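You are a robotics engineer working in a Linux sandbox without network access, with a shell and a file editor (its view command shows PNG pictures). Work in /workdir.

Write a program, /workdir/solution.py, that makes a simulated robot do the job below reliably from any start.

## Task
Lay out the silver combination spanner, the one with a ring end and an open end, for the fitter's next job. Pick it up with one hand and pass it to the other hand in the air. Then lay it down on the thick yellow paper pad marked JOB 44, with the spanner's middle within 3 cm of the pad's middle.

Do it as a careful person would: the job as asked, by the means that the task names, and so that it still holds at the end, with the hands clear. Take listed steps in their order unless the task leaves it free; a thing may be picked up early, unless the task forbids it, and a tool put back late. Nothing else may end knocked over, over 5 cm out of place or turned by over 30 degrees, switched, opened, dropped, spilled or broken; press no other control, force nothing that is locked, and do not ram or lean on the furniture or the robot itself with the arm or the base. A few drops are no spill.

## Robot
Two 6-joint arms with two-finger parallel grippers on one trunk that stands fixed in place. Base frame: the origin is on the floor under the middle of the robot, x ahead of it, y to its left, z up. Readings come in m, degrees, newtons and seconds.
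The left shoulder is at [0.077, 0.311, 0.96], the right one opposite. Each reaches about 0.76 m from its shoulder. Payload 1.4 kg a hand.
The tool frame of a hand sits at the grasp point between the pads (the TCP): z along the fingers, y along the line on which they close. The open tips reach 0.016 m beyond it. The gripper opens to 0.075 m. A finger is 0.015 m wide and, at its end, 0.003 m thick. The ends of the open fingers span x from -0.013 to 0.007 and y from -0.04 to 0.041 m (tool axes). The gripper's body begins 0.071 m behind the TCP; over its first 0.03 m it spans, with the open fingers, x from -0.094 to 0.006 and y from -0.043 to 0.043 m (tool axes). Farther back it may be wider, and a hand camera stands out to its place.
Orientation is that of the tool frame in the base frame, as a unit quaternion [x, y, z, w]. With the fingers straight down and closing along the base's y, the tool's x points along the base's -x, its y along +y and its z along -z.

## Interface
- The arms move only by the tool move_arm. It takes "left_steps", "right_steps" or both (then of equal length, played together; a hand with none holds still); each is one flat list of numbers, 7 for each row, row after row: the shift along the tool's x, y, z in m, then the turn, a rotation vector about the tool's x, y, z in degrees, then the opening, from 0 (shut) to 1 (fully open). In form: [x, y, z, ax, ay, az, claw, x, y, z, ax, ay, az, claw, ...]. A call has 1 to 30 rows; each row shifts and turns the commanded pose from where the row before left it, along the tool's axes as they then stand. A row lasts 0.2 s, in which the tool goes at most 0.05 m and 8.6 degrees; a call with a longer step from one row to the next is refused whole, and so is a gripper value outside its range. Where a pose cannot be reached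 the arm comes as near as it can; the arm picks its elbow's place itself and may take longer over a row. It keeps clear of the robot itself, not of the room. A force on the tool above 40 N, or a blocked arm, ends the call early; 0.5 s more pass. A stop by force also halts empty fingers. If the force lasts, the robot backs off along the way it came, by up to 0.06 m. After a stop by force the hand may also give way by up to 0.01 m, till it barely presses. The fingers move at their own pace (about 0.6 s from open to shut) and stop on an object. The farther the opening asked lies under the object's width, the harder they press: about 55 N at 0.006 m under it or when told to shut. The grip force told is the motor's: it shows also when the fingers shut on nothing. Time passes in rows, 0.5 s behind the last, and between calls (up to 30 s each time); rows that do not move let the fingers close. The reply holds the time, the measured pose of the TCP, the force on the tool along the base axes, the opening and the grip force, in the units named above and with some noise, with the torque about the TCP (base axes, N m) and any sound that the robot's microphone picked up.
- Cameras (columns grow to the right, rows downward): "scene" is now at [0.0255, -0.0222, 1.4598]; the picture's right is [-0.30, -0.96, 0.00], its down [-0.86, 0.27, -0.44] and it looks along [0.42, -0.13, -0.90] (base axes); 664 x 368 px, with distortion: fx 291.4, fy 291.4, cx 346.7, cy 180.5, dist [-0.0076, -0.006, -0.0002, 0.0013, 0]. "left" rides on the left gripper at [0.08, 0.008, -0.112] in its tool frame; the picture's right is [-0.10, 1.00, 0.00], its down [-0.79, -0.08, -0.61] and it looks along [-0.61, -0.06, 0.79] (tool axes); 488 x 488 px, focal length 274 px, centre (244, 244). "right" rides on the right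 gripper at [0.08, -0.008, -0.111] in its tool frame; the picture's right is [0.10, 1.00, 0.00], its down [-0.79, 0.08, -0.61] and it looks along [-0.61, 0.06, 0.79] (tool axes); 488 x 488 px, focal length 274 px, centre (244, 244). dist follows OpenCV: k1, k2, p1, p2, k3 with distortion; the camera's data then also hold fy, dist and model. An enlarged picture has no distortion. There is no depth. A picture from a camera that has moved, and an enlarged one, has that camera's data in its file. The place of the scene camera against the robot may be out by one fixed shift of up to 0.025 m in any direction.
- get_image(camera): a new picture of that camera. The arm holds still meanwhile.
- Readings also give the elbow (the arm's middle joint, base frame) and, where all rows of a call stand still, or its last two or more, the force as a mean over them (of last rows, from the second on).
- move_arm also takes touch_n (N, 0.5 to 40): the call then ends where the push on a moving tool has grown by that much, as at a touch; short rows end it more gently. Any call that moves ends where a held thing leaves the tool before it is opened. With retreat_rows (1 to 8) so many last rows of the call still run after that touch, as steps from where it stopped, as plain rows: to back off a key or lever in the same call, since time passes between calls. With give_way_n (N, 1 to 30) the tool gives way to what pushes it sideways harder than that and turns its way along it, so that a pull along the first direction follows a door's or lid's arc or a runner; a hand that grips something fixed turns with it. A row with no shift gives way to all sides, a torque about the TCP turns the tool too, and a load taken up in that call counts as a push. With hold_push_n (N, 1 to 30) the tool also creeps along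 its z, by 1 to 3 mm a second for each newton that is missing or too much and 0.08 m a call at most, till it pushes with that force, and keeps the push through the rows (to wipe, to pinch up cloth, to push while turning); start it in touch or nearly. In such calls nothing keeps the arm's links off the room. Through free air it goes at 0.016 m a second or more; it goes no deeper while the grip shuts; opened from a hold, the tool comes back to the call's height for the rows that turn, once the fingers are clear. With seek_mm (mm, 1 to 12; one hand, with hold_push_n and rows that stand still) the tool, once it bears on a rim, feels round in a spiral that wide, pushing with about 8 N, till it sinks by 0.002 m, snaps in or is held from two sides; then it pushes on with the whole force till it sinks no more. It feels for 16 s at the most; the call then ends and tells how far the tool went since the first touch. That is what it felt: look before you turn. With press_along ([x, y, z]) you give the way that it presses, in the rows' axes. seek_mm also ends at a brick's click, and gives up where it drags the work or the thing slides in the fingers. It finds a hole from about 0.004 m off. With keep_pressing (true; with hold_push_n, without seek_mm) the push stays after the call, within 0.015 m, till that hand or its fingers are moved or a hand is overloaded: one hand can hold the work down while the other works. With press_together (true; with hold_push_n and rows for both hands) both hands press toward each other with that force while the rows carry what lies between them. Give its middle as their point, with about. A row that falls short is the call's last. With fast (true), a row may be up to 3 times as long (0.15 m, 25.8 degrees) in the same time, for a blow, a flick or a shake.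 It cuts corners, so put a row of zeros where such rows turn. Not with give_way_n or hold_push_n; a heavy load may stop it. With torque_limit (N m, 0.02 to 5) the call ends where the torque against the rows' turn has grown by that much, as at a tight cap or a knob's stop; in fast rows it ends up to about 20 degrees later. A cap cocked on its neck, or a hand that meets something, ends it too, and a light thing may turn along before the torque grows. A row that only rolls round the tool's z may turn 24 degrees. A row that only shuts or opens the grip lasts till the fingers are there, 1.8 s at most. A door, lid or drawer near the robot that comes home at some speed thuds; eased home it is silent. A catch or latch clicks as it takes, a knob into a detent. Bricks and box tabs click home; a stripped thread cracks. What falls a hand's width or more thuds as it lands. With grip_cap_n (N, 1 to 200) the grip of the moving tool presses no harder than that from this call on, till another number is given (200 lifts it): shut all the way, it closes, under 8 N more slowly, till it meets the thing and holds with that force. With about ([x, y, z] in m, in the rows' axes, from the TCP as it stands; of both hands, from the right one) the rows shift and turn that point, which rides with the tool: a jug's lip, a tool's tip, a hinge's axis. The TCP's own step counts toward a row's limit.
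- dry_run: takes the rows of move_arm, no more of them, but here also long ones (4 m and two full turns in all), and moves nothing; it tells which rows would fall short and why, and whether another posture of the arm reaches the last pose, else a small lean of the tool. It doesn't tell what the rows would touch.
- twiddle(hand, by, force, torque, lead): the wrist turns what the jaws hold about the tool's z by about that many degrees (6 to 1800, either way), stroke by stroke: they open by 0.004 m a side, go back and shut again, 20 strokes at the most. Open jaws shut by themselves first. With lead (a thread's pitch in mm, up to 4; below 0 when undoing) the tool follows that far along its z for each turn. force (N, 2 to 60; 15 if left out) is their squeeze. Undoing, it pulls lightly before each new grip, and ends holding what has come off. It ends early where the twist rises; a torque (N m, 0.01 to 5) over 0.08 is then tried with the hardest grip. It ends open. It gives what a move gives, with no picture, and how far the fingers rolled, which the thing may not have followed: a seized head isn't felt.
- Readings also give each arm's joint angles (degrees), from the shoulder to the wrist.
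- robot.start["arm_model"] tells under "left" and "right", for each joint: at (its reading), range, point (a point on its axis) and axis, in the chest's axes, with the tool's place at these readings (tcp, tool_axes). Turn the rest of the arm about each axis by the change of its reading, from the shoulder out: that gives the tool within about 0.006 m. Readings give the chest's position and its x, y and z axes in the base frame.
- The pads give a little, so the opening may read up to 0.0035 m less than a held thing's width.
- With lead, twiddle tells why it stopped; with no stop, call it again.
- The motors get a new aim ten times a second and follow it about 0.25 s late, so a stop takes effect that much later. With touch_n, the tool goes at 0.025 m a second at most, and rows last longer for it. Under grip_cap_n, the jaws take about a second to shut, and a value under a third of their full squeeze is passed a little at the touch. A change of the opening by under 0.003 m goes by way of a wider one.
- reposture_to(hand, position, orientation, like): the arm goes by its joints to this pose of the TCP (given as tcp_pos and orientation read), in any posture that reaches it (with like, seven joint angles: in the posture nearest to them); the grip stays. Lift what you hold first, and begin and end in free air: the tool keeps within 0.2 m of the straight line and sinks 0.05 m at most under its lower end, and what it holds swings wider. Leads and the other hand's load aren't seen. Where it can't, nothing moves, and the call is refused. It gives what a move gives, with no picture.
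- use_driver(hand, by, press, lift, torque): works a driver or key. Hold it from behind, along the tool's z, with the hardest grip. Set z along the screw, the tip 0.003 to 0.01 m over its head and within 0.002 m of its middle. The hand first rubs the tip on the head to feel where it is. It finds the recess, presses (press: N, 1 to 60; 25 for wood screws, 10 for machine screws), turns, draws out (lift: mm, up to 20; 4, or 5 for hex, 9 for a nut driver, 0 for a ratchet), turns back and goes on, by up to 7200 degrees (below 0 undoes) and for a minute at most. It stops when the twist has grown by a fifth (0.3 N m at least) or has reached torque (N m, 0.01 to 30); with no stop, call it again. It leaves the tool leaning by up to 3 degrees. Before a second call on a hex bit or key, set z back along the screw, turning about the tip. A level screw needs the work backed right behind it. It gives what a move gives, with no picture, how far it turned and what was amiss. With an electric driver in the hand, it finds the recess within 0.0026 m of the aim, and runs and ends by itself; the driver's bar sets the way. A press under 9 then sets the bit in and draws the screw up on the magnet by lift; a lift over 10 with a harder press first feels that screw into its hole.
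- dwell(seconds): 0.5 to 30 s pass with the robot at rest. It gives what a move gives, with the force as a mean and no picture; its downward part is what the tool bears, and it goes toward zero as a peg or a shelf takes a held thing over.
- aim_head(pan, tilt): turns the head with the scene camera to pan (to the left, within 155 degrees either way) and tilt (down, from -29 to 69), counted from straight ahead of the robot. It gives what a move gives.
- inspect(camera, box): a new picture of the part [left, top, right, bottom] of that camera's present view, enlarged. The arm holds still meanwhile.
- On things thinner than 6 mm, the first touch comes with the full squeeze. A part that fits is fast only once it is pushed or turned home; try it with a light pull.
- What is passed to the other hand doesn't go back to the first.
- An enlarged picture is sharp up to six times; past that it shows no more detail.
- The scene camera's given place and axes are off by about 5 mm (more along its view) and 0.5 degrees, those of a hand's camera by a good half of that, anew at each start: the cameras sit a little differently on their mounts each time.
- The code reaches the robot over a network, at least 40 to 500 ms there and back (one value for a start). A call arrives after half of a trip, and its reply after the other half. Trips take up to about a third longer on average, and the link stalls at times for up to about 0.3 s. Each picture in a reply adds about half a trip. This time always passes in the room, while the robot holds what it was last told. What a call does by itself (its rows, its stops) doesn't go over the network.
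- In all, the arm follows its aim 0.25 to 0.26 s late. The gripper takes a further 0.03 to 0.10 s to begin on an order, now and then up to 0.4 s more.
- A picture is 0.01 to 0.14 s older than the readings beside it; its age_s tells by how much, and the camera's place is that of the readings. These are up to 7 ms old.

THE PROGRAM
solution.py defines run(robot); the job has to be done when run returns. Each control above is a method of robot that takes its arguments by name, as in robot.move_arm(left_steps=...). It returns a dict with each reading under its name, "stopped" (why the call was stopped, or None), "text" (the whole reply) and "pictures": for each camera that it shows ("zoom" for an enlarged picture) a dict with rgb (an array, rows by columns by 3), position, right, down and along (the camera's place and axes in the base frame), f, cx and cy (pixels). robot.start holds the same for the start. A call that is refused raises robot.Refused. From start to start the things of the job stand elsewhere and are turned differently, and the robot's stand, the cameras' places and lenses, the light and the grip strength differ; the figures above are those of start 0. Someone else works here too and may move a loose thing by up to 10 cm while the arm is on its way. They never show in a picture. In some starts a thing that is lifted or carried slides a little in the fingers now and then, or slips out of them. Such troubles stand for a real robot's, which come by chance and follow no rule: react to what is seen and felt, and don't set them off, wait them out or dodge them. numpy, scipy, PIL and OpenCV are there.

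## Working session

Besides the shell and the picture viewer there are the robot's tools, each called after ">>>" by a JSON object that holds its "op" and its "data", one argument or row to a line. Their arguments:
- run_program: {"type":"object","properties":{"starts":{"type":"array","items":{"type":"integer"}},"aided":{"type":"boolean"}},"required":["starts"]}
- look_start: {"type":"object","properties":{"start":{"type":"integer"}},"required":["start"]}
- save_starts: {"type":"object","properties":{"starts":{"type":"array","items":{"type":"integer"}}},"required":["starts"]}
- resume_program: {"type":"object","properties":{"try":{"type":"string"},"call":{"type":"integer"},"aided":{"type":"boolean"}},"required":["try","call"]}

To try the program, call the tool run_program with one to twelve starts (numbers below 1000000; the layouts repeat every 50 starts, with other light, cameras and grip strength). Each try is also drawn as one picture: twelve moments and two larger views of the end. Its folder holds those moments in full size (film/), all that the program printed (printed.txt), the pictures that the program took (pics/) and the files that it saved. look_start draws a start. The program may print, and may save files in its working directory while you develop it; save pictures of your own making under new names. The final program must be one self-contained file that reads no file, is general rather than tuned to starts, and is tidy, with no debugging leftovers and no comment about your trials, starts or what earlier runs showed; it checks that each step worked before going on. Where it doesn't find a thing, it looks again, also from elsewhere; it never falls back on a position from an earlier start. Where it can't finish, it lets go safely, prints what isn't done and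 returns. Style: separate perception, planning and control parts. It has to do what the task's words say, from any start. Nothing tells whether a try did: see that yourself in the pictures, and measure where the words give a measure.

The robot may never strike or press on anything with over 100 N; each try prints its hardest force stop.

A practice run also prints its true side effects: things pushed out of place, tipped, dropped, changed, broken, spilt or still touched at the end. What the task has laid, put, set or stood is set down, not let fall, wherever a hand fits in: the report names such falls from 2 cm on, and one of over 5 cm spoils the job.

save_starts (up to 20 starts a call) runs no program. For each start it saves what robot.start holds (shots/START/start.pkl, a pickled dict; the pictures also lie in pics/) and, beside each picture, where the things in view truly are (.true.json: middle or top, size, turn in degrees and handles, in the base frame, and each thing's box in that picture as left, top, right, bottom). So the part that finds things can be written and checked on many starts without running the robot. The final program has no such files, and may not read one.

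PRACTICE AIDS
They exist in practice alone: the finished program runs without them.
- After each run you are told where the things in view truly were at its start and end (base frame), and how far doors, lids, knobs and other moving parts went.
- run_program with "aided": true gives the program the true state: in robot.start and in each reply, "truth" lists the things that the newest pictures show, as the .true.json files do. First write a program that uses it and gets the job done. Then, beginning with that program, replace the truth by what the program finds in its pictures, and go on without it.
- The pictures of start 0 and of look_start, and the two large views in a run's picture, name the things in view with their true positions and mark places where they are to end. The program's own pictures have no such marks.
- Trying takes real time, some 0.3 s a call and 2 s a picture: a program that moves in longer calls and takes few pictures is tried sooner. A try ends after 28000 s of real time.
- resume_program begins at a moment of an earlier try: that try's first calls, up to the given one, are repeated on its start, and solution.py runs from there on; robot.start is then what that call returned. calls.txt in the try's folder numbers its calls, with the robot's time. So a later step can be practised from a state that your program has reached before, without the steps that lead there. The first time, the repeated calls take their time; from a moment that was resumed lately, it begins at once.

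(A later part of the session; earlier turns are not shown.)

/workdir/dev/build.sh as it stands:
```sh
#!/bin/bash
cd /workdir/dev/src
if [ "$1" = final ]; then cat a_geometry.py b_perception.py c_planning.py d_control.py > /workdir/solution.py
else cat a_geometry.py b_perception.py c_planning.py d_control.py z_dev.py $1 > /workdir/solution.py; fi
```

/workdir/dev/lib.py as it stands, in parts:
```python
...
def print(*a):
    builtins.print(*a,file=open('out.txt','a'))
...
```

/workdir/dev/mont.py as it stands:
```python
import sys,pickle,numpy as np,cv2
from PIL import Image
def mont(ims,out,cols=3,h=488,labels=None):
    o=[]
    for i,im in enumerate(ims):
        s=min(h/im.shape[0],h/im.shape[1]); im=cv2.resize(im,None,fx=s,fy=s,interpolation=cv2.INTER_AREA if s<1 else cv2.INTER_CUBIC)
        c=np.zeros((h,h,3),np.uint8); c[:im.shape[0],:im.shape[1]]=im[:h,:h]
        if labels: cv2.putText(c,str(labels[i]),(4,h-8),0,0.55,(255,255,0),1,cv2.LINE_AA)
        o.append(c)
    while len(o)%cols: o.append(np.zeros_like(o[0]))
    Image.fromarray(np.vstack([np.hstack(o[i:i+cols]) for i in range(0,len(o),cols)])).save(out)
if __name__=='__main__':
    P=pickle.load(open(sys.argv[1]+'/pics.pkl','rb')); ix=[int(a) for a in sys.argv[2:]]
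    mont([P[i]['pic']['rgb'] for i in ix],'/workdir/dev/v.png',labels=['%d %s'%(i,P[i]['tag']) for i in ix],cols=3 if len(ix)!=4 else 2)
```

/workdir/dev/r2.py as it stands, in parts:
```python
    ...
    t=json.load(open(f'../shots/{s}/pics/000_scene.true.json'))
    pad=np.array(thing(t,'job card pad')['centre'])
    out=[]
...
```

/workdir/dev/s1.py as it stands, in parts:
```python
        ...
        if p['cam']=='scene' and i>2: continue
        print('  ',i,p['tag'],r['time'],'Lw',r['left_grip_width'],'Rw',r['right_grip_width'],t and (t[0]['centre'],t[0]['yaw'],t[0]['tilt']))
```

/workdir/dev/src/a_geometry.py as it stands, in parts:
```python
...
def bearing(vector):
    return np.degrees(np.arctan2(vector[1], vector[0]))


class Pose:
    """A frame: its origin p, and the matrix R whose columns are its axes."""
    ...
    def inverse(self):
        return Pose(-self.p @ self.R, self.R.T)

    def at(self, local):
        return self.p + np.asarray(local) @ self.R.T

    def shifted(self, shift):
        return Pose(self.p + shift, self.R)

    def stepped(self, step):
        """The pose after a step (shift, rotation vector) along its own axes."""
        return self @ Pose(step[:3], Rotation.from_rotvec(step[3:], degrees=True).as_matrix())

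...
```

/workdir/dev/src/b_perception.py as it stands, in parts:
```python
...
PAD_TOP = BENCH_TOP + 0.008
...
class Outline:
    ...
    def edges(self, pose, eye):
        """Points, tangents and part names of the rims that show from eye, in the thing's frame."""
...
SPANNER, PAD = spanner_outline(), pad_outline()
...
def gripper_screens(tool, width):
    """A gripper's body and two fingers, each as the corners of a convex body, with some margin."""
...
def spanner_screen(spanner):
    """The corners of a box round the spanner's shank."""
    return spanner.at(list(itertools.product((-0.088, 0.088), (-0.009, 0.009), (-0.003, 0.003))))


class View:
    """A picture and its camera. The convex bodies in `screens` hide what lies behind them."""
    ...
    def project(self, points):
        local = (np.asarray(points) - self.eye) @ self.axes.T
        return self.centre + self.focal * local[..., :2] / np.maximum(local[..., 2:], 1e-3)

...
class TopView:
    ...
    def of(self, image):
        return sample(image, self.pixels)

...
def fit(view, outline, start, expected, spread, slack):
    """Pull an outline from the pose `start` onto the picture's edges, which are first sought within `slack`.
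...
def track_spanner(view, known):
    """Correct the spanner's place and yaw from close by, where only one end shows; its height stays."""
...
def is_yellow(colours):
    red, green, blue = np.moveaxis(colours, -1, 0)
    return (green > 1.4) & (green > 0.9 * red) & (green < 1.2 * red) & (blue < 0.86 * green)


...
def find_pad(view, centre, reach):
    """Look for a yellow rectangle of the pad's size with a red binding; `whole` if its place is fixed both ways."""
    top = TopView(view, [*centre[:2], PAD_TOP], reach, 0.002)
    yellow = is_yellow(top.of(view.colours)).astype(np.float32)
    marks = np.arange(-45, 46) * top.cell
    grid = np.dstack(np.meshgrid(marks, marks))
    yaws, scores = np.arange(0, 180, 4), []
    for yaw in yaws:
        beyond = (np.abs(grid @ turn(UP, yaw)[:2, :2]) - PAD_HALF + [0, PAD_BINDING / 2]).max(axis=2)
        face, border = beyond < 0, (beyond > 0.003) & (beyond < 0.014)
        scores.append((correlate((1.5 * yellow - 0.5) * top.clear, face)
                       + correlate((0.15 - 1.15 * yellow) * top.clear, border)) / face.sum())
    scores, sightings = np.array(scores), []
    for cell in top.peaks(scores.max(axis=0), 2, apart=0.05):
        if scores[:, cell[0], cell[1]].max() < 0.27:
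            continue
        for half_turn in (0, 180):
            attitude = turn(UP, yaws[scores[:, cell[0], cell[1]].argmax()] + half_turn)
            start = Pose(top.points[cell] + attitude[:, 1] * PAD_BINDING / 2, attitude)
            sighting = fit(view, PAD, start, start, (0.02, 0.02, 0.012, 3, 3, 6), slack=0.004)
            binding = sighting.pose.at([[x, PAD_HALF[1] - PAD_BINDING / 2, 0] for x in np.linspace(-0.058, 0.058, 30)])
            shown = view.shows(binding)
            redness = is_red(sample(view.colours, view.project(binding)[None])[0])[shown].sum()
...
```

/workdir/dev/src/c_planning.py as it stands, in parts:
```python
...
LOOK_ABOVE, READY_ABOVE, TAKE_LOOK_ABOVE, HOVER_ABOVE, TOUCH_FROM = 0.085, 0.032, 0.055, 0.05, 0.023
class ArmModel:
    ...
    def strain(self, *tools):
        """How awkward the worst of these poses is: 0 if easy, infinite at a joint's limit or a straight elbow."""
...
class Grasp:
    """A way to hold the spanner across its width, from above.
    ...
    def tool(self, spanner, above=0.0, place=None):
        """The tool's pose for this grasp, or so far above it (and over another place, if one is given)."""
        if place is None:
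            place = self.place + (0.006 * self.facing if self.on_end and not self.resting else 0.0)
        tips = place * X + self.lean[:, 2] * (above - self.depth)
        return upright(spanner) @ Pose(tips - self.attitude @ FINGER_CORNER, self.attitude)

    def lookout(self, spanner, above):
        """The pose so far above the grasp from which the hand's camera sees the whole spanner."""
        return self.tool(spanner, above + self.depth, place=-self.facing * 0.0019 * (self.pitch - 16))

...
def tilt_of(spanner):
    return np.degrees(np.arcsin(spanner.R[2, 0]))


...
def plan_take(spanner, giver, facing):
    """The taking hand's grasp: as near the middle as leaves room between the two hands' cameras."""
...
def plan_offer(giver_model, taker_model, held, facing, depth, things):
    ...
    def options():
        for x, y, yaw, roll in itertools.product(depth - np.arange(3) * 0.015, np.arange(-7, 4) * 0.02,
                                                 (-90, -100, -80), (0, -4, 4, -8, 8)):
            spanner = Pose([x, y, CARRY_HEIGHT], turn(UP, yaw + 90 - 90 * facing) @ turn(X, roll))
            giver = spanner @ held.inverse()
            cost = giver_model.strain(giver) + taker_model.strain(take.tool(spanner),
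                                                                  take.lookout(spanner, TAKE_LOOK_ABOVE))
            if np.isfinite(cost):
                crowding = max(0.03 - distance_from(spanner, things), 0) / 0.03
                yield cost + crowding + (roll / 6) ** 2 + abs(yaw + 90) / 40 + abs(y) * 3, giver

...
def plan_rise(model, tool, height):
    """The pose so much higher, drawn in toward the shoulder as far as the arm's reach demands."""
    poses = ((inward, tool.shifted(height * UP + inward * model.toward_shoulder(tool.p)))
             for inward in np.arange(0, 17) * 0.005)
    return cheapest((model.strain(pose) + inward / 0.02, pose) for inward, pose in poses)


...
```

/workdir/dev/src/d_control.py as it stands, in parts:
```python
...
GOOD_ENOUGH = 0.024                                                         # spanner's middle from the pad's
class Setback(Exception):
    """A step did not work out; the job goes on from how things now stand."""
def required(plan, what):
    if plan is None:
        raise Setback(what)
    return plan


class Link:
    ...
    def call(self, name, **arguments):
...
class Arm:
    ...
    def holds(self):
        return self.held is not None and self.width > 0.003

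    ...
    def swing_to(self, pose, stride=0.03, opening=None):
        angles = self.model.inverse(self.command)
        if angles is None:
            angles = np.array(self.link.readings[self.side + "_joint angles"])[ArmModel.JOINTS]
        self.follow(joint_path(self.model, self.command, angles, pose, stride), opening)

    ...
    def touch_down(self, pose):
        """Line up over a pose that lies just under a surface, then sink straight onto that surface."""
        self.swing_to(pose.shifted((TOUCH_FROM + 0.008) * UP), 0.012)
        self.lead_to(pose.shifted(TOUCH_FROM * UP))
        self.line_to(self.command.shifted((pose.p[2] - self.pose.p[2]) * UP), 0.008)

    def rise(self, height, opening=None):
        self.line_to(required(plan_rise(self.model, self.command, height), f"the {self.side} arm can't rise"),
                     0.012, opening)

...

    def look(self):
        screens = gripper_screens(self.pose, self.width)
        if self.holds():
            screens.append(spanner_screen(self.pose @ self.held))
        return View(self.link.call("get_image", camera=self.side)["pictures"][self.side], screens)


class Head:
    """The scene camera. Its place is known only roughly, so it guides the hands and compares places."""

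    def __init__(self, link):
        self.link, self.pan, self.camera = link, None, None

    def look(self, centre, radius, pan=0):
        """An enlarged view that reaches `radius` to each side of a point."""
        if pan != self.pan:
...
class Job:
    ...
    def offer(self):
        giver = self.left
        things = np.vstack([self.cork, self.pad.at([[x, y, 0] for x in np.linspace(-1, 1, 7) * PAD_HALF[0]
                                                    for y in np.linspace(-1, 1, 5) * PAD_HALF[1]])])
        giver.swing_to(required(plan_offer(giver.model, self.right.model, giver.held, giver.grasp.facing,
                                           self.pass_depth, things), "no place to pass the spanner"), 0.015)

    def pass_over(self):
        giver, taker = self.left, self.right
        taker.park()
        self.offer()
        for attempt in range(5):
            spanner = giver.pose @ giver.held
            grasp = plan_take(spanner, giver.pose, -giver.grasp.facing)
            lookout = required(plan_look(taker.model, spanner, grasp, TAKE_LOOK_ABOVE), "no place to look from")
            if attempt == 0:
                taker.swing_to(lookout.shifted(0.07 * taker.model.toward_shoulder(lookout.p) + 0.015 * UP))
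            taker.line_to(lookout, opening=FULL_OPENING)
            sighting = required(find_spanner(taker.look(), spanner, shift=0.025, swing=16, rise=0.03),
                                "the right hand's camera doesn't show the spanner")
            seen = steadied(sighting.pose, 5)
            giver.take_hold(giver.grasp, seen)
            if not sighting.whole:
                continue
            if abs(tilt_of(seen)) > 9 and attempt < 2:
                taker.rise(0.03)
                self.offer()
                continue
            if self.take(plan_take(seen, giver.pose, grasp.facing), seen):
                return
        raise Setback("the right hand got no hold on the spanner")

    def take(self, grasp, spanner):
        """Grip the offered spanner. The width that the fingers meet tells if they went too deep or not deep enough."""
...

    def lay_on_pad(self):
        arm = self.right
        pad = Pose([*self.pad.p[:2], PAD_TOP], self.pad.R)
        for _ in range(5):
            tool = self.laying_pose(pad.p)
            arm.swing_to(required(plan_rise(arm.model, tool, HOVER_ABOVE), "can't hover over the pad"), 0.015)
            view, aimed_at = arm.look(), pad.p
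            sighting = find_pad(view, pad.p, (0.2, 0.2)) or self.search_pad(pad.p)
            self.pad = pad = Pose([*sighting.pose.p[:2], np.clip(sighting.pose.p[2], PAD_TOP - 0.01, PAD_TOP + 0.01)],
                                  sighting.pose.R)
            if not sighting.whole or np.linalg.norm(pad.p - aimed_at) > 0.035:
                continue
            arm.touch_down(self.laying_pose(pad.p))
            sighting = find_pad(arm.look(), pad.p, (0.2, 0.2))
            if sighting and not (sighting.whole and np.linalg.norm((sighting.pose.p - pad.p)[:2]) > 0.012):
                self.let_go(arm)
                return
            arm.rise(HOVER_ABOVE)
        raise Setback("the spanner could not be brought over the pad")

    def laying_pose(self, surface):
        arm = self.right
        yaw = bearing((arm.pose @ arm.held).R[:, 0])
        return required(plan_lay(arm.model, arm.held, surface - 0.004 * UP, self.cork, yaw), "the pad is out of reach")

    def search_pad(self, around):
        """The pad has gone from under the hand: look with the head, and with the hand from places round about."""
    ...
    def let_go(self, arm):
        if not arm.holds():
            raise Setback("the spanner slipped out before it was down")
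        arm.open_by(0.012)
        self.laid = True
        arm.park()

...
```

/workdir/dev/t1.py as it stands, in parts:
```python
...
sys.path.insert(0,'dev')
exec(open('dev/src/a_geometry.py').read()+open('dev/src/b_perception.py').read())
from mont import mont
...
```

View /workdir/dev/v.png

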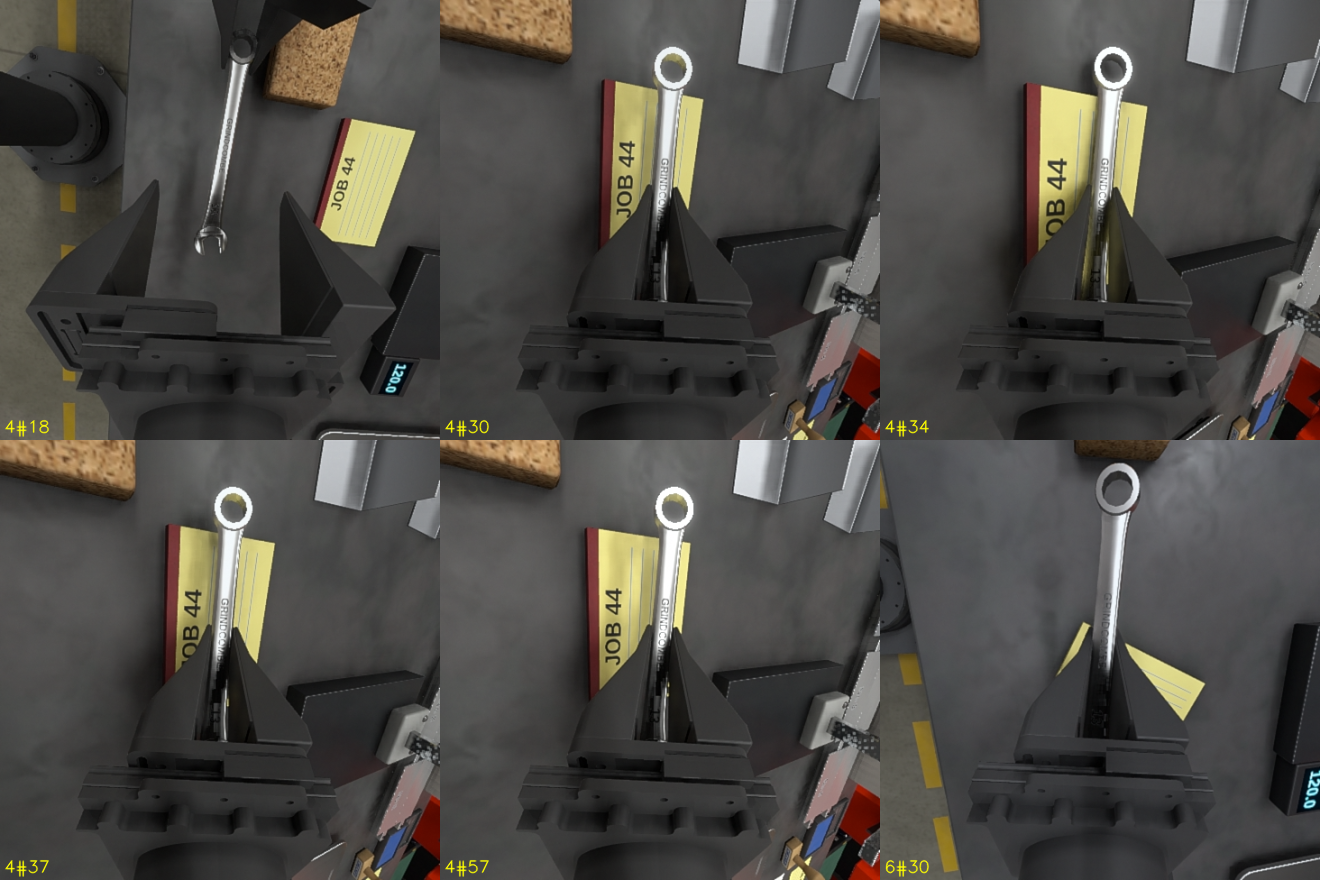

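```bash
cd /workdir/dev; cat > replay.py <<'E'
"""offline helpers on recorded calls"""
import pickle,glob,sys,time
exec(''.join(open('/workdir/dev/src/'+f).read() for f in ('a_geometry.py','b_perception.py','c_planning.py','d_control.py')))
np.set_printoptions(precision=3,suppress=True,linewidth=200)
def P(p): return 'None' if p is None else '%s y%.1f t%.1f'%(p.p,bearing(p.R[:,0]),tilt_of(p))
def F(d): return ' '.join('%s%.2f'%(k[0],v) for k,v in d.items())
def SIG(r): return 'None' if r is None else P(r.pose)+' whole%d shown %s sup %s'%(r.whole,F(r.shown),F(r.support))
def views(run):
    c=pickle.load(open(run+'/calls.pkl','rb')); rd=c[0][2]
    for n,(name,k,r) in enumerate(c):
        if name=='move_arm': rd=r
        if name in('get_image','inspect'):
            tr=r.get('truth') or []; tr=tr['things'] if isinstance(tr,dict) else tr
            cam=k['camera']; pic=r['pictures']['zoom' if name=='inspect' else cam]
            yield n,('zoom' if name=='inspect' else cam),pic,rd,{t['name']:t for t in tr}
def pose(rd,side): return Pose(rd[side+'_tcp_pos'],Rotation.from_quat(rd[side+'_orientation']).as_matrix())
E
cat > t7.py <<'E'
from replay import *
for run in sorted(glob.glob('../runs/01[01]_*')):
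    for n,cam,pic,rd,tr in views(run):
        if cam=='right' and rd['right_grip_width']<0.03 and 'job card pad' in tr:
            t=pose(rd,'right'); w=rd['right_grip_width']
            held=Grasp(0.005,-1,26,0,.01).tool(Pose([0,0,0],np.eye(3))).inverse()
            v=View(pic,gripper_screens(t,w)+[spanner_screen(t@held)]); c=np.array(tr['job card pad']['centre'])
            s=find_pad(v,c,(0.2,0.2)); print(run[-10:],n,'' if s is None else ((s.pose.p-c)*1000).round(),SIG(s)[22:])
E
python3 - <<'E'
p='src/b_perception.py'; s=open(p).read()
s=s.replace('''    yellow = is_yellow(top.of(view.colours)).astype(np.float32)
''','''    yellow = cv2.morphologyEx(is_yellow(top.of(view.colours)).astype(np.float32), cv2.MORPH_CLOSE, np.ones((5, 5)))
''').replace("max() < 0.27:","max() < 0.16:")
open(p,'w').write(s)
E
python3 t7.py
```

```text
010_start5 40 [-0.  3.  3.]  y130.6 t-1.6 whole1 shown f0.92 l0.67 r0.64 t0.48 sup f1.00 l1.00 r1.00 t1.00
010_start5 44 [-3.  5.  1.]  y133.5 t-1.7 whole1 shown f0.77 l0.64 r1.00 t0.58 sup f1.00 l1.00 r1.00 t1.00
011_start0 30 [4. 2. 7.]  y174.8 t-1.1 whole1 shown f0.80 l1.00 r1.00 t0.47 sup f1.00 l1.00 r1.00 t1.00
011_start0 34 [3. 4. 6.]  y174.9 t-1.7 whole1 shown f0.83 l1.00 r1.00 t0.33 sup f1.00 l1.00 r1.00 t1.00
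011_start1 31 [10. -1. 16.]  y-109.4 t-1.1 whole1 shown f0.70 l0.64 r0.00 t0.66 sup f1.00 l1.00 r0.00 t1.00
011_start1 35 [ 5.  3. 16.]  y-109.1 t-1.1 whole1 shown f0.86 l0.69 r0.00 t0.55 sup f1.00 l1.00 r0.00 t1.00
011_start2 29 [3. 1. 1.]  y-100.4 t-0.5 whole1 shown f0.89 l0.61 r0.00 t0.62 sup f1.00 l0.95 r0.00 t1.00
011_start2 33 [4. 1. 1.]  y-100.4 t-0.6 whole1 shown f0.98 l0.69 r0.00 t0.62 sup f1.00 l0.92 r0.00 t1.00
011_start3 28 [18. -6. 17.]  y16.2 t2.5 whole1 shown f0.42 l0.39 r1.00 t0.73 sup f1.00 l1.00 r1.00 t0.98
011_start3 32 [ 9. -1. 17.]  y16.4 t3.2 whole1 shown f0.34 l0.50 r1.00 t0.77 sup f1.00 l1.00 r1.00 t1.00
011_start4 30 [6. 1. 9.]  y86.7 t3.0 whole1 shown f0.59 l0.00 r0.58 t0.77 sup f1.00 l0.00 r1.00 t1.00
011_start4 34 [5. 1. 9.]  y87.3 t3.4 whole1 shown f0.50 l0.00 r0.64 t0.67 sup f1.00 l0.00 r1.00 t1.00
011_start4 37 [ 7.  1. 10.]  y87.3 t3.6 whole1 shown f0.62 l0.00 r0.61 t0.64 sup f1.00 l0.00 r1.00 t1.00
011_start4 40 [ 8. -1. 11.]  y87.2 t3.8 whole1 shown f0.70 l0.00 r0.64 t0.72 sup f1.00 l0.00 r0.95 t1.00
011_start4 44 [ 5.  1. 10.]  y87.6 t3.4 whole1 shown f0.50 l0.00 r0.64 t0.66 sup f1.00 l0.00 r1.00 t1.00
011_start4 47 [ 5.  2. 10.]  y87.5 t3.4 whole1 shown f0.59 l0.00 r0.61 t0.67 sup f1.00 l0.00 r1.00 t1.00
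011_start4 50 [ 8. -1. 10.]  y87.2 t3.8 whole1 shown f0.72 l0.00 r0.61 t0.67 sup f1.00 l0.00 r0.97 t1.00
011_start4 54 [5. 0. 9.]  y87.7 t3.5 whole1 shown f0.52 l0.00 r0.64 t0.67 sup f1.00 l0.00 r1.00 t1.00
011_start4 57 [ 4.  4. 11.]  y88.6 t2.4 whole1 shown f0.48 l0.00 r0.56 t0.80 sup f1.00 l0.00 r1.00 t1.00
011_start4 60 [ 7.  1. 10.]  y88.1 t3.8 whole1 shown f0.77 l0.00 r0.61 t0.69 sup f1.00 l0.00 r1.00 t1.00
011_start4 64 [ 4.  1. 10.]  y88.9 t3.2 whole1 shown f0.45 l0.00 r0.64 t0.73 sup f1.00 l0.00 r1.00 t1.00
011_start6 30  
011_start6 33 [ 3. -2. -0.]  y153.1 t-1.4 whole1 shown f0.77 l0.44 r1.00 t0.36 sup f1.00 l1.00 r1.00 t1.00
011_start6 37 [ 2. -0. -0.]  y153.1 t-1.5 whole1 shown f0.81 l0.83 r1.00 t0.30 sup f1.00 l1.00 r1.00 t1.00
```

```bash
cd /workdir/dev; python3 - <<'E'
p='src/c_planning.py'; s=open(p).read()
s=s.replace('''            cost = giver_model.strain(giver) + taker_model.strain(take.tool(spanner),
                                                                  take.lookout(spanner, TAKE_LOOK_ABOVE))
''','''            takes = [take.tool(spanner.stepped([0, 0, 0, 0, 0, astray])) for astray in (-4, 4)]
            cost = giver_model.strain(giver) + taker_model.strain(*takes, take.lookout(spanner, TAKE_LOOK_ABOVE))
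''')
open(p,'w').write(s)
p='src/d_control.py'; s=open(p).read()
s=s.replace('''            if abs(tilt_of(seen)) > 9 and attempt < 2:
                taker.rise(0.03)
                self.offer()
                continue
            if self.take(plan_take(seen, giver.pose, grasp.facing), seen):
                return
''','''            grasp = plan_take(seen, giver.pose, grasp.facing)
            if attempt < 2 and (abs(tilt_of(seen)) > 9 or taker.model.strain(grasp.tool(seen)) > 1.5):
                taker.rise(0.03)
                self.offer()
            elif self.take(grasp, seen):
                return
''')
a=s.index('    def lay_on_pad'); b=s.index('    def laying_pose')
s=s[:a]+'''    def lay_on_pad(self):
        arm = self.right
        target = np.r_[self.pad.p[:2], PAD_TOP]
        for _ in range(5):
            arm.swing_to(required(plan_rise(arm.model, self.laying_pose(target), HOVER_ABOVE), "can't hover"), 0.015)
            aimed_at, sighting = target, find_pad(arm.look(), target, (0.2, 0.2)) or self.search_pad(target)
            self.pad = sighting.pose
            target = np.r_[self.pad.p[:2], np.clip(self.pad.p[2], PAD_TOP - 0.015, PAD_TOP + 0.02)]
            if not sighting.whole or np.linalg.norm(target - aimed_at) > 0.04:
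                continue
            arm.touch_down(self.laying_pose(target))
            sighting = find_pad(arm.look(), target, (0.2, 0.2))
            if sighting and np.linalg.norm((sighting.pose.p - (arm.pose @ arm.held).p)[:2]) < GOOD_ENOUGH:
                self.let_go(arm)
                return
            arm.rise(HOVER_ABOVE)
        raise Setback("the spanner could not be brought over the pad")

'''+s[b:]
a=s.index('    def look(self):'); b=s.index('class Head')
s=s[:a]+'''    def look(self):
        """The view from the hand's camera; it also shows whether the held spanner has slid in the fingers."""
        picture = self.link.call("get_image", camera=self.side)["pictures"][self.side]
        screens = gripper_screens(self.pose, self.width)
        if self.holds():
            tracked = track_spanner(View(picture, screens), self.pose @ self.held)
            self.held = self.pose.inverse() @ tracked if tracked else self.held
            screens.append(spanner_screen(self.pose @ self.held))
        return View(picture, screens)


'''+s[b:]
open(p,'w').write(s)
E
python3 t5.py | grep offer; ./build.sh
```

```text
      offer [ 0.5   -0.14   0.835] -100 0.07 [ 29.  66.  44.  58.  67. 110.] take place 0.010 f-1 p26 r0.0 rest0 [  5.  37.  97.  35.  66. 107.] 0.044
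      offer [ 0.53  -0.06   0.835] -90 0.0 [ 20.  58.  60.  53.  66. 112.] take place 0.010 f-1 p26 r0.0 rest0 [ 14.  54.  66.  53.  65. 105.] 0.044
      offer [ 0.53  -0.04   0.835] -90 0.0 [ 18.  56.  63.  53.  65. 110.] take place 0.010 f-1 p26 r0.0 rest0 [ 16.  55.  65.  53.  65. 108.] 0.044
      offer [ 0.52  -0.04   0.835] -90 0.0 [ 18.  53.  68.  50.  65. 110.] take place 0.010 f-1 p26 r0.0 rest0 [ 16.  52.  69.  51.  65. 108.] 0.044
      offer [ 0.535 -0.06   0.835] -90 0.0 [ 20.  59.  57.  54.  66. 112.] take place 0.010 f-1 p26 r0.0 rest0 [ 13.  55.  64.  54.  65. 105.] 0.044
      offer [ 0.55  -0.04   0.835] -90 -0.0 [ 17.  59.  57.  53.  66. 109.] take place 0.010 f-1 p26 r0.0 rest0 [ 15.  61.  53.  59.  65. 107.] 0.044
      offer [ 0.55  -0.06   0.835] -90 -0.0 [ 20.  52.  72.  35.  70. 111.] take place 0.000 f-1 p26 r0.0 rest0 [ 14.  60.  55.  59.  65. 106.] 0.046
      offer [ 0.55  -0.06   0.835] -90 -0.0 [ 20.  52.  72.  35.  70. 111.] take place 0.000 f-1 p26 r0.0 rest0 [ 14.  60.  55.  59.  65. 106.] 0.046
      offer [ 0.55  -0.06   0.835] -90 -0.0 [ 21.  51.  75.  31.  71. 111.] take place 0.000 f-1 p26 r0.0 rest0 [ 14.  60.  55.  59.  65. 106.] 0.05
```

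>>> {"op": "run_program", "data": {
  "starts": [4,7,8,9,10,11,12,13],
  "aided": true
}}

```text
start 4: the program ran to its end; ended at 216 s after 62 calls; force stops 0; side effects: none; picture: runs/012_start4/film.png
truly, at the start (base frame, m): spanner middle [0.58, 0.1, 0.792], turned -90.0 degrees; job card pad middle [0.671, -0.022, 0.764], turned 90.0 degrees; sanding block middle [0.58, 0.1, 0.775], turned -90.0 degrees; nut driver middle [0.55, 0.445, 0.775], turned -90.0 degrees
truly, at the end (base frame, m): spanner middle [0.695, -0.016, 0.77], turned -104.0 degrees; job card pad middle [0.671, -0.02, 0.764], turned 90.0 degrees; nut driver middle [0.55, 0.445, 0.775], turned -90.0 degrees; sponge middle [0.5, 0.72, 0.776]
truly, parts that move: gauge slider slides from 0 (shut) to 98 (open) mm: 0 at the start, 0 to 0 on the way, 0 at the end; parts scale tare button slides from 0 (shut) to 2 (open) mm: -0 at the start, -0 to -0 on the way, -0 at the end; other half of the number four blank turns from 0 (shut) to 90 (open) degrees: -0 at the start, -0 to -0 on the way, -0 at the end
The spanner's middle lies 2.5 cm from the pad's.
Setback: no place to look from.
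The spanner's middle lies 2.5 cm from the pad's.
Setback: no place to look from.
The spanner's middle lies 2.5 cm from the pad's.
Setback: no place to look from.
The spanner's middle lies 2.5 cm from the pad's.
Setback: no place to look from.
The spanner's middle lies 2.5 cm from the pad's.
Setback: no place to look from.
The spanner's middle lies 2.5 cm from the pad's.
Setback: no place to look from.
The spanner's middle lies 2.5 cm from the pad's.
Setback: no place to look from.
The spanner's middle lies 2.5 cm from the pad's.
Setback: no place to look from.
The spanner's middle lies 2.5 cm from the pad's.
Setback: no place to look from.
The spanner's middle lies 2.5 cm from the pad's.
Setback: no place to look from.
The spanner's middle lies 2.3 cm from the pad's.
Done: the spanner was passed from the left hand to the right and lies on the pad.

start 7: the program ran to its end; ended at 93 s after 36 calls; force stops 0; side effects: none; picture: runs/012_start7/film.png
truly, at the start (base frame, m): spanner middle [0.58, 0.05, 0.792], turned -90.0 degrees; job card pad middle [0.456, -0.048, 0.764], turned -86.0 degrees; nut driver middle [0.443, 0.33, 0.775], turned -90.0 degrees; sanding block middle [0.58, 0.05, 0.775], turned -90.0 degrees
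truly, at the end (base frame, m): spanner middle [0.453, -0.046, 0.771], turned -90.0 degrees; job card pad middle [0.452, -0.046, 0.764], turned -86.0 degrees; nut driver middle [0.443, 0.33, 0.775], turned -90.0 degrees; sponge middle [0.5, 0.67, 0.776]
truly, parts that move: gauge slider slides from 0 (shut) to 98 (open) mm: 0 at the start, 0 to 0 on the way, 0 at the end
The spanner's middle lies 0.1 cm from the pad's.
Done: the spanner was passed from the left hand to the right and lies on the pad.

start 8: the program ran to its end; ended at 89 s after 39 calls; force stops 0; side effects: none; picture: runs/012_start8/film.png
truly, at the start (base frame, m): spanner middle [0.53, 0.1, 0.792], turned -90.0 degrees; job card pad middle [0.519, -0.095, 0.764], turned 87.0 degrees; sanding block middle [0.53, 0.1, 0.775], turned -90.0 degrees; nut driver middle [0.5, 0.454, 0.775], turned -90.0 degrees; angle bracket middle [0.718, 0.12, 0.787], turned -87.0 degrees; channel bracket middle [0.72, 0.26, 0.775], turned -93.0 degrees
truly, at the end (base frame, m): spanner middle [0.528, -0.097, 0.772], turned -91.0 degrees; job card pad middle [0.522, -0.093, 0.764], turned 87.0 degrees; nut driver middle [0.5, 0.454, 0.775], turned -90.0 degrees; sponge middle [0.45, 0.72, 0.776]
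truly, parts that move: gauge slider slides from 0 (shut) to 98 (open) mm: 0 at the start, 0 to 0 on the way, 0 at the end
The spanner's middle lies 0.7 cm from the pad's.
Done: the spanner was passed from the left hand to the right and lies on the pad.

start 9: the program ran to its end; ended at 98 s after 45 calls; force stops 0; side effects: none; picture: runs/012_start9/film.png
truly, at the start (base frame, m): spanner middle [0.58, 0.15, 0.792], turned -90.0 degrees; job card pad middle [0.49, -0.107, 0.764], turned -107.0 degrees; sanding block middle [0.58, 0.15, 0.775], turned -90.0 degrees; nut driver middle [0.447, 0.43, 0.775], turned -90.0 degrees
truly, at the end (base frame, m): spanner middle [0.492, -0.103, 0.771], turned -93.0 degrees; job card pad middle [0.494, -0.103, 0.764], turned -107.0 degrees; nut driver middle [0.447, 0.43, 0.775], turned -90.0 degrees; sponge middle [0.5, 0.77, 0.776]
truly, parts that move: gauge slider slides from 0 (shut) to 98 (open) mm: 0 at the start, 0 to 0 on the way, 0 at the end; parts scale tare button slides from 0 (shut) to 2 (open) mm: -0 at the start, -0 to -0 on the way, -0 at the end
The spanner's middle lies 0.3 cm from the pad's.
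Done: the spanner was passed from the left hand to the right and lies on the pad.

start 10: the program ran to its end; ended at 99 s after 39 calls; force stops 0; side effects: none; picture: runs/012_start10/film.png
truly, at the start (base frame, m): spanner middle [0.63, 0.1, 0.792], turned -90.0 degrees; job card pad middle [0.683, -0.104, 0.764], turned -4.0 degrees; nut driver middle [0.6, 0.45, 0.775], turned -90.0 degrees; sponge middle [0.55, 0.72, 0.776]; sanding block middle [0.63, 0.1, 0.775], turned -90.0 degrees
truly, at the end (base frame, m): spanner middle [0.685, -0.107, 0.77], turned -99.0 degrees; job card pad middle [0.679, -0.103, 0.764], turned -4.0 degrees; nut driver middle [0.6, 0.45, 0.775], turned -90.0 degrees; sponge middle [0.55, 0.72, 0.776]
truly, parts that move: gauge slider slides from 0 (shut) to 98 (open) mm: 0 at the start, 0 to 0 on the way, 0 at the end
The spanner's middle lies 0.6 cm from the pad's.
Done: the spanner was passed from the left hand to the right and lies on the pad.

start 11: the program ran to its end; ended at 92 s after 36 calls; force stops 0; side effects: none; picture: runs/012_start11/film.png
truly, at the start (base frame, m): spanner middle [0.58, 0.1, 0.792], turned -90.0 degrees; job card pad middle [0.478, -0.17, 0.764], turned 14.0 degrees; sanding block middle [0.58, 0.1, 0.775], turned -90.0 degrees; nut driver middle [0.517, 0.38, 0.775], turned -90.0 degrees
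truly, at the end (base frame, m): spanner middle [0.484, -0.168, 0.77], turned -89.0 degrees; job card pad middle [0.478, -0.17, 0.764], turned 14.0 degrees; nut driver middle [0.517, 0.38, 0.775], turned -90.0 degrees; sponge middle [0.5, 0.72, 0.776]
truly, parts that move: gauge slider slides from 0 (shut) to 98 (open) mm: 0 at the start, 0 to 0 on the way, 0 at the end
The spanner's middle lies 0.7 cm from the pad's.
Done: the spanner was passed from the left hand to the right and lies on the pad.

start 12: the program ran to its end; ended at 102 s after 39 calls; force stops 0; side effects: none; picture: runs/012_start12/film.png
truly, at the start (base frame, m): spanner middle [0.58, 0.05, 0.792], turned -90.0 degrees; job card pad middle [0.638, -0.163, 0.764], turned 100.0 degrees; sanding block middle [0.58, 0.05, 0.775], turned -90.0 degrees; nut driver middle [0.55, 0.379, 0.775], turned -90.0 degrees
truly, at the end (base frame, m): spanner middle [0.642, -0.16, 0.772], turned -104.0 degrees; job card pad middle [0.635, -0.161, 0.764], turned 100.0 degrees; nut driver middle [0.55, 0.379, 0.775], turned -90.0 degrees; sponge middle [0.5, 0.67, 0.776]
truly, parts that move: gauge slider slides from 0 (shut) to 98 (open) mm: 0 at the start, 0 to 0 on the way, 0 at the end
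The spanner's middle lies 0.6 cm from the pad's.
Done: the spanner was passed from the left hand to the right and lies on the pad.

start 13: the program ran to its end; ended at 93 s after 37 calls; force stops 0; side effects: none; picture: runs/012_start13/film.png
truly, at the start (base frame, m): spanner middle [0.58, 0.15, 0.792], turned -90.0 degrees; job card pad middle [0.603, -0.114, 0.764], turned -93.0 degrees; sanding block middle [0.58, 0.15, 0.775], turned -90.0 degrees
truly, at the end (base frame, m): spanner middle [0.606, -0.114, 0.771], turned -101.0 degrees; job card pad middle [0.603, -0.114, 0.764], turned -93.0 degrees; sponge middle [0.5, 0.77, 0.776]; nut driver middle [0.649, 0.43, 0.775], turned -90.0 degrees
truly, parts that move: gauge slider slides from 0 (shut) to 98 (open) mm: 0 at the start, 0 to 0 on the way, 0 at the end
The spanner's middle lies 0.2 cm from the pad's.
Done: the spanner was passed from the left hand to the right and lies on the pad.
```

```bash
cd /workdir; sed -n '24,72p' runs/012_start4/out.txt | cut -c1-220; for s in 7 8 9 10 11 12 13; do echo == $s; grep -E "track_spanner" runs/012_start$s/out.txt | cut -c1-200; done
```

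```text
#16 t42.0 left rows13 [0.529 0.02  0.822] w0.0182 F [ 8. -2. -1.] [ 20.  60.   0.  59.  54.  66. 112.]  
    plan_take place 0.010 f-1 p26 r0.0 rest0 (0.0s)
#17 t46.5 right rows18 [ 0.467 -0.114  0.908] w0.0746 F [-4. -0.  0.] [ 10.  34.   0.  85.  57.  64. 101.]  
#18 t48.5 right rows6 [ 0.535 -0.084  0.896] w0.0746 F [-7. -0. -1.] [ 12.  52.   0.  57.  65.  64. 103.]  
#19 get_image {'camera': 'right'}
    find_spanner [ 0.533 -0.048  0.813] y-94.8 t-15.9 up0.96 whole1 shown h1.00 r1.00 s1.00 sup h0.80 r0.91 s0.99 | true [ 0.53  -0.052  0.801] y-90 t10 (1.6s)
    plan_take place 0.000 f-1 p26 r0.0 rest0 (0.0s)
#20 t52.1 right rows4 [ 0.532 -0.083  0.918] w0.0746 F [-3. -2. -2.] [ 12.  52.   0.  52.  71.  64. 104.]  
    plan_take place 0.000 f-1 p26 r0.0 rest0 (0.0s)
    plan_offer [ 0.535 -0.12   0.835] y-100.0 t0.0 up1.00 (0.3s)
#21 t54.4 left rows6 [ 0.537 -0.048  0.826] w0.0182 F [-6.  3.  0.] [ 23.  73.   0.  40.  55.  52. 112.]  
    plan_take place 0.000 f-1 p26 r0.0 rest0 (0.0s)
#22 t56.4 right rows6 [ 0.529 -0.141  0.897] w0.0746 F [ 7.  1. -1.] [  6.  42.   0.  75.  56.  64. 107.]  
#23 get_image {'camera': 'right'}
    find_spanner [ 0.538 -0.123  0.833] y-99.0 t-1.4 up1.00 whole1 shown h1.00 r1.00 s1.00 sup h0.73 r0.89 s0.99 | true [ 0.533 -0.121  0.823] y-94 t5 (1.7s)
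    plan_take place 0.000 f-1 p26 r0.0 rest0 (0.0s)
#24 t60.1 right rows4 [ 0.535 -0.129  0.877] w0.0403 F [-5. -1.  1.] [  7.  45.   0.  74.  53.  65. 108.]  
#25 t61.5 right rows3 [ 0.538 -0.128  0.861] w0.0403 F [1. 0. 1.] [  8.  47.   0.  75.  49.  65. 108.]  
#26 t63.0 right rows4 [ 0.538 -0.128  0.838] w0.0403 F [-2. -1.  1.] [  8.  49.   0.  76.  47.  65. 108.]  
#27 t65.7 right rows8 [ 0.536 -0.128  0.836] w0.0133 F [ 1. -1.  2.] [  8.  49.   0.  76.  47.  66. 108.]  
#28 t67.0 left rows2 [ 0.535 -0.049  0.819] w0.0378 F [ 6. -1. -0.] [ 23.  73.   0.  41.  54.  52. 113.]  
#29 t68.9 left rows5 [ 0.531 -0.006  0.841] w0.0378 F [12. -3. -2.] [ 19.  66.   0.  50.  56.  50. 107.]  
#30 t70.3 left rows3 [ 0.528 -0.006  0.857] w0.0378 F [-0. -0. -3.] [ 19.  65.   0.  49.  59.  50. 107.]  
#31 t75.3 left rows21 [0.27  0.47  0.979] w0.0750 F [4. 1. 2.] [-34.   7.   0.  97.  76.  90. -34.]  
    plan_lay [ 0.665 -0.034  0.779] y-95.0 t0.0 up0.91 tcp [ 0.662 -0.04   0.782] (0.6s)
#32 t78.8 right rows11 [ 0.656 -0.043  0.832] w0.0132 F [-11.  -2.   0.] [ 16.  70.   0.  41.  38.  74. 110.]  
#33 get_image {'camera': 'right'}
    track_spanner [ 0.655 -0.041  0.829] y-96.7 t-0.6 up0.92 | true [ 0.657 -0.037  0.818] y-93 t24 (0.4s)
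    find_pad [ 0.676 -0.018  0.774] y87.0 t3.4 up1.00 whole1 shown f0.69 l0.00 r0.58 t0.84 sup f1.00 l0.00 r1.00 t1.00 | true [ 0.671 -0.022  0.764] y90 t0 (0.5s)
    plan_lay [ 0.676 -0.018  0.785] y-100.0 t0.0 up0.88 tcp [ 0.676 -0.019  0.788] (0.6s)
#34 t82.4 right rows4 [ 0.674 -0.021  0.819] w0.0132 F [ 2.  0. -1.] [ 18.  76.   0.  33.  37.  80. 114.]  
#35 t83.8 right rows3 [ 0.678 -0.02   0.813] w0.0132 F [8. 2. 0.] [ 18.  78.   0.  32.  35.  79. 114.]  
#36 t85.5 right rows5 [ 0.681 -0.018  0.798] w0.0132 F [-7. -3.  2.] [ 18.  79.   0.  34.  32.  79. 114.]  
#37 get_image {'camera': 'right'}
    track_spanner [ 0.681 -0.016  0.795] y-99.7 t-0.4 up0.87 | true [ 0.682 -0.012  0.784] y-97 t29 (0.4s)
    find_pad [ 0.678 -0.02   0.774] y87.5 t3.1 up1.00 whole1 shown f0.41 l0.00 r0.61 t0.67 sup f1.00 l0.00 r1.00 t1.00 | true [ 0.673 -0.021  0.764] y90 t0 (0.5s)
#38 t88.2 right rows2 [ 0.685 -0.017  0.802] w0.0250 F [-1. -0.  3.] [ 18.  79.   0.  34.  30.  79. 114.]  
#39 t90.8 right rows9 [ 0.668 -0.023  0.857] w0.0250 F [ 0.  0. -2.] [ 18.  70.   0.  37.  39.  79. 114.]  
#40 t96.2 right rows23 [ 0.273 -0.449  0.978] w0.0752 F [ 2. -1.  2.] [-30.   5.   0.  99.  75.  90. -30.]  
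#41 inspect {'camera': 'scene', 'box': [215, 102, 502, 261]}
    find_pad [ 0.671 -0.03   0.773] y90.5 t-0.2 up1.00 whole1 shown f1.00 l1.00 r1.00 t1.00 sup f0.92 l0.71 r0.94 t1.00 | true [ 0.671 -0.02   0.764] y90 t0 (0.9s)
#42 inspect {'camera': 'scene', 'box': [295, 124, 411, 188]}
    find_spanner [ 0.702 -0.026  0.769] y-101.2 t-2.1 up-1.00 whole1 shown h1.00 r1.00 s1.00 sup h0.59 r0.80 s0.99 | true [ 0.695 -0.016  0.77 ] y-104 t0 (0.8s)
>>> The spanner's middle lies 2.5 cm from the pad's.
    plan_pick place 0.072 f-1 p14 r25.0 rest1 (0.2s)
>>> Setback: no place to look from.
#43 inspect {'camera': 'scene', 'box': [215, 102, 502, 261]}
    find_pad [ 0.671 -0.03   0.773] y90.5 t-0.2 up1.00 whole1 shown f1.00 l1.00 r1.00 t1.00 sup f0.92 l0.71 r0.94 t1.00 | true [ 0.671 -0.02   0.764] y90 t0 (0.8s)
#44 inspect {'camera': 'scene', 'box': [295, 124, 411, 188]}
== 7
    track_spanner [0.581 0.052 0.799] y-90.5 t-0.0 up1.00 | true [0.58  0.05  0.792] y-90 t2 (0.4s)
    track_spanner [ 0.454 -0.059  0.822] y-90.5 t0.4 up1.00 | true [ 0.456 -0.056  0.818] y-91 t2 (0.4s)
    track_spanner [ 0.453 -0.052  0.786] y-88.7 t-0.2 up1.00 | true [ 0.455 -0.045  0.782] y-90 t3 (0.5s)
== 8
    track_spanner [0.527 0.101 0.787] y-93.4 t-0.0 up1.00 | true [0.53  0.1   0.792] y-90 t2 (0.3s)
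    track_spanner [ 0.508 -0.103  0.816] y-84.1 t0.7 up1.00 | true [ 0.512 -0.108  0.822] y-89 t3 (0.3s)
    track_spanner [ 0.523 -0.09   0.777] y-85.4 t-0.3 up1.00 | true [ 0.528 -0.097  0.783] y-91 t3 (0.3s)
== 9
    track_spanner [0.584 0.15  0.798] y-90.3 t-0.0 up1.00 | true [0.58  0.15  0.792] y-90 t2 (0.6s)
    track_spanner [ 0.486 -0.111  0.817] y-89.5 t0.4 up1.00 | true [ 0.486 -0.111  0.819] y-90 t5 (0.3s)
    track_spanner [ 0.495 -0.101  0.779] y-89.8 t-1.0 up1.00 | true [ 0.496 -0.103  0.783] y-91 t3 (0.4s)
== 10
    track_spanner [0.627 0.102 0.792] y-90.6 t-0.0 up1.00 | true [0.63  0.1   0.792] y-90 t2 (0.6s)
    track_spanner [ 0.681 -0.104  0.824] y-104.7 t0.2 up0.94 | true [ 0.684 -0.108  0.82 ] y-104 t17 (0.7s)
    track_spanner [ 0.682 -0.103  0.784] y-100.3 t-0.2 up0.94 | true [ 0.685 -0.107  0.78 ] y-99 t18 (0.4s)
== 11
    track_spanner [0.577 0.096 0.794] y-92.9 t-0.0 up1.00 | true [0.58  0.1   0.792] y-90 t2 (0.5s)
    track_spanner None | true [ 0.483 -0.169  0.811] y-90 t3 (0.3s)
    track_spanner None | true [ 0.484 -0.168  0.786] y-89 t2 (0.4s)
== 12
    track_spanner [0.588 0.052 0.783] y-88.4 t-0.0 up1.00 | true [0.58  0.05  0.792] y-90 t2 (0.4s)
    track_spanner [ 0.63  -0.156  0.831] y-104.8 t0.2 up1.00 | true [ 0.629 -0.151  0.83 ] y-104 t4 (0.5s)
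    track_spanner [ 0.644 -0.166  0.786] y-104.8 t-0.5 up1.00 | true [ 0.643 -0.161  0.784] y-104 t5 (0.4s)
== 13
    track_spanner [0.577 0.148 0.792] y-92.0 t-0.0 up1.00 | true [0.58  0.15  0.792] y-90 t2 (0.4s)
    track_spanner None | true [ 0.609 -0.122  0.825] y-101 t2 (0.4s)
    track_spanner None | true [ 0.607 -0.114  0.794] y-101 t2 (0.4s)
```

```bash
cd /workdir/dev; cat > t8.py <<'E'
from replay import *
from mont import mont
ims=[];lab=[]
for s in (11,13,7):
    run='../runs/012_start%d'%s
    for n,cam,pic,rd,tr in views(run):
        if cam=='right' and rd['right_grip_width']<0.03:
            t=pose(rd,'right'); w=rd['right_grip_width']
            held=Grasp(0.005,-1,26,0,.01).tool(Pose([0,0,0],np.eye(3))).inverse()
            v=View(pic,gripper_screens(t,w)); known=t@held
            starts = [known.shifted(known.R @ [along, across, 0]) for along in (-0.005, 0, 0.005) for across in (-0.004, 0.004)]
            b=max((fit(v,SPANNER,st,known,(0.006, 0.006, 0.0002, 0.2, 0.2, 3),0.003) for st in starts),key=lambda s:s.score)
            print(s,n,SIG(b))
            im=pic['rgb'].copy(); im=cv2.resize(im[:290,100:390],None,fx=2,fy=2,interpolation=cv2.INTER_CUBIC)
            for p in (v.project(b.pose.at(SPANNER.edges(b.pose,v.eye)[0]))+.5-[100,0])*2: cv2.circle(im,tuple(p.astype(int)),1,(255,0,0),-1)
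            ims.append(im); lab.append('%d#%d'%(s,n))
mont(ims,'v.png',3,440,lab)
E
python3 t8.py; cd ..; for s in 1 3 4 10; do echo == $s; grep -E "^grip|left the tool|thud" runs/009_start$s/printed.txt runs/009_start$s/out.txt | cut -c1-250|head -8; done; grep -E "plan_take|find_spanner|right rows" runs/012_start13/out.txt | sed -n 4,16p | cut -c1-200
```

```text
11 27 [ 0.486 -0.179  0.815] y-90.5 t1.0 whole0 shown h0.08 r1.00 s0.72 sup h0.63 r0.23 s1.00
11 31 [ 0.487 -0.178  0.788] y-90.5 t-0.2 whole0 shown h0.08 r1.00 s0.73 sup h0.48 r0.26 s1.00
13 28 [ 0.603 -0.132  0.824] y-99.8 t0.3 whole0 shown h0.00 r1.00 s0.73 sup h0.00 r0.19 s0.90
13 32 [ 0.6   -0.122  0.793] y-100.5 t-0.3 whole0 shown h0.00 r1.00 s0.73 sup h0.00 r0.20 s0.92
7 27 [ 0.454 -0.056  0.817] y-90.6 t0.6 whole0 shown h0.07 r0.95 s0.55 sup h0.00 r0.74 s0.97
7 31 [ 0.453 -0.049  0.781] y-88.8 t-0.1 whole0 shown h0.00 r1.00 s0.47 sup h0.00 r0.90 s1.00
== 1
runs/009_start1/out.txt:stopped in row 6 (left hand): the held thing left the tool; the commanded pose is now the measured one
== 3
== 4
== 10
    plan_take place 0.010 f-1 p26 r0.0 rest0 (0.0s)
    plan_take place 0.010 f-1 p26 r0.0 rest0 (0.0s)
#16 t45.4 right rows18 [ 0.471 -0.096  0.908] w0.0750 F [3. 1. 0.] [ 12.  36.   0.  83.  56.  64. 104.]  
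#17 t47.2 right rows6 [ 0.532 -0.06   0.893] w0.0750 F [-7. -2. -1.] [ 15.  53.   0.  57.  64.  64. 107.]  
    find_spanner [ 0.528 -0.028  0.826] y-85.5 t-3.1 up1.00 whole1 shown h1.00 r1.00 s1.00 sup h0.79 r0.74 s1.00 | true [ 0.534 -0.032  0.822] y-87 t2 (1.7s)
    plan_take place 0.020 f-1 p26 r0.0 rest0 (0.0s)
#19 t50.6 right rows3 [ 0.529 -0.053  0.87 ] w0.0409 F [-6. -2.  0.] [ 16.  56.   0.  55.  63.  64. 103.]  
#20 t51.9 right rows3 [ 0.531 -0.052  0.856] w0.0409 F [4. 2. 1.] [ 16.  57.   0.  57.  60.  64. 103.]  
#21 t53.6 right rows5 [ 0.529 -0.053  0.829] w0.0409 F [-6. -2.  1.] [ 16.  59.   0.  59.  57.  65. 103.]  
#22 t54.7 right rows2 [ 0.53  -0.052  0.83 ] w0.0409 F [ 1. -0.  1.] [ 16.  59.   0.  59.  57.  65. 103.]  
#23 t57.3 right rows8 [ 0.53  -0.052  0.827] w0.0143 F [3. 1. 1.] [ 16.  59.   0.  60.  56.  65. 103.]  
#27 t67.2 right rows9 [ 0.604 -0.143  0.83 ] w0.0143 F [-10.  -0.  -1.] [  5.  68.   0.  40.  64.  65. 107.]  
#29 t69.8 right rows3 [ 0.59  -0.134  0.799] w0.0143 F [11.  1. -4.] [  6.  68.   0.  49.  57.  65. 108.]  
```

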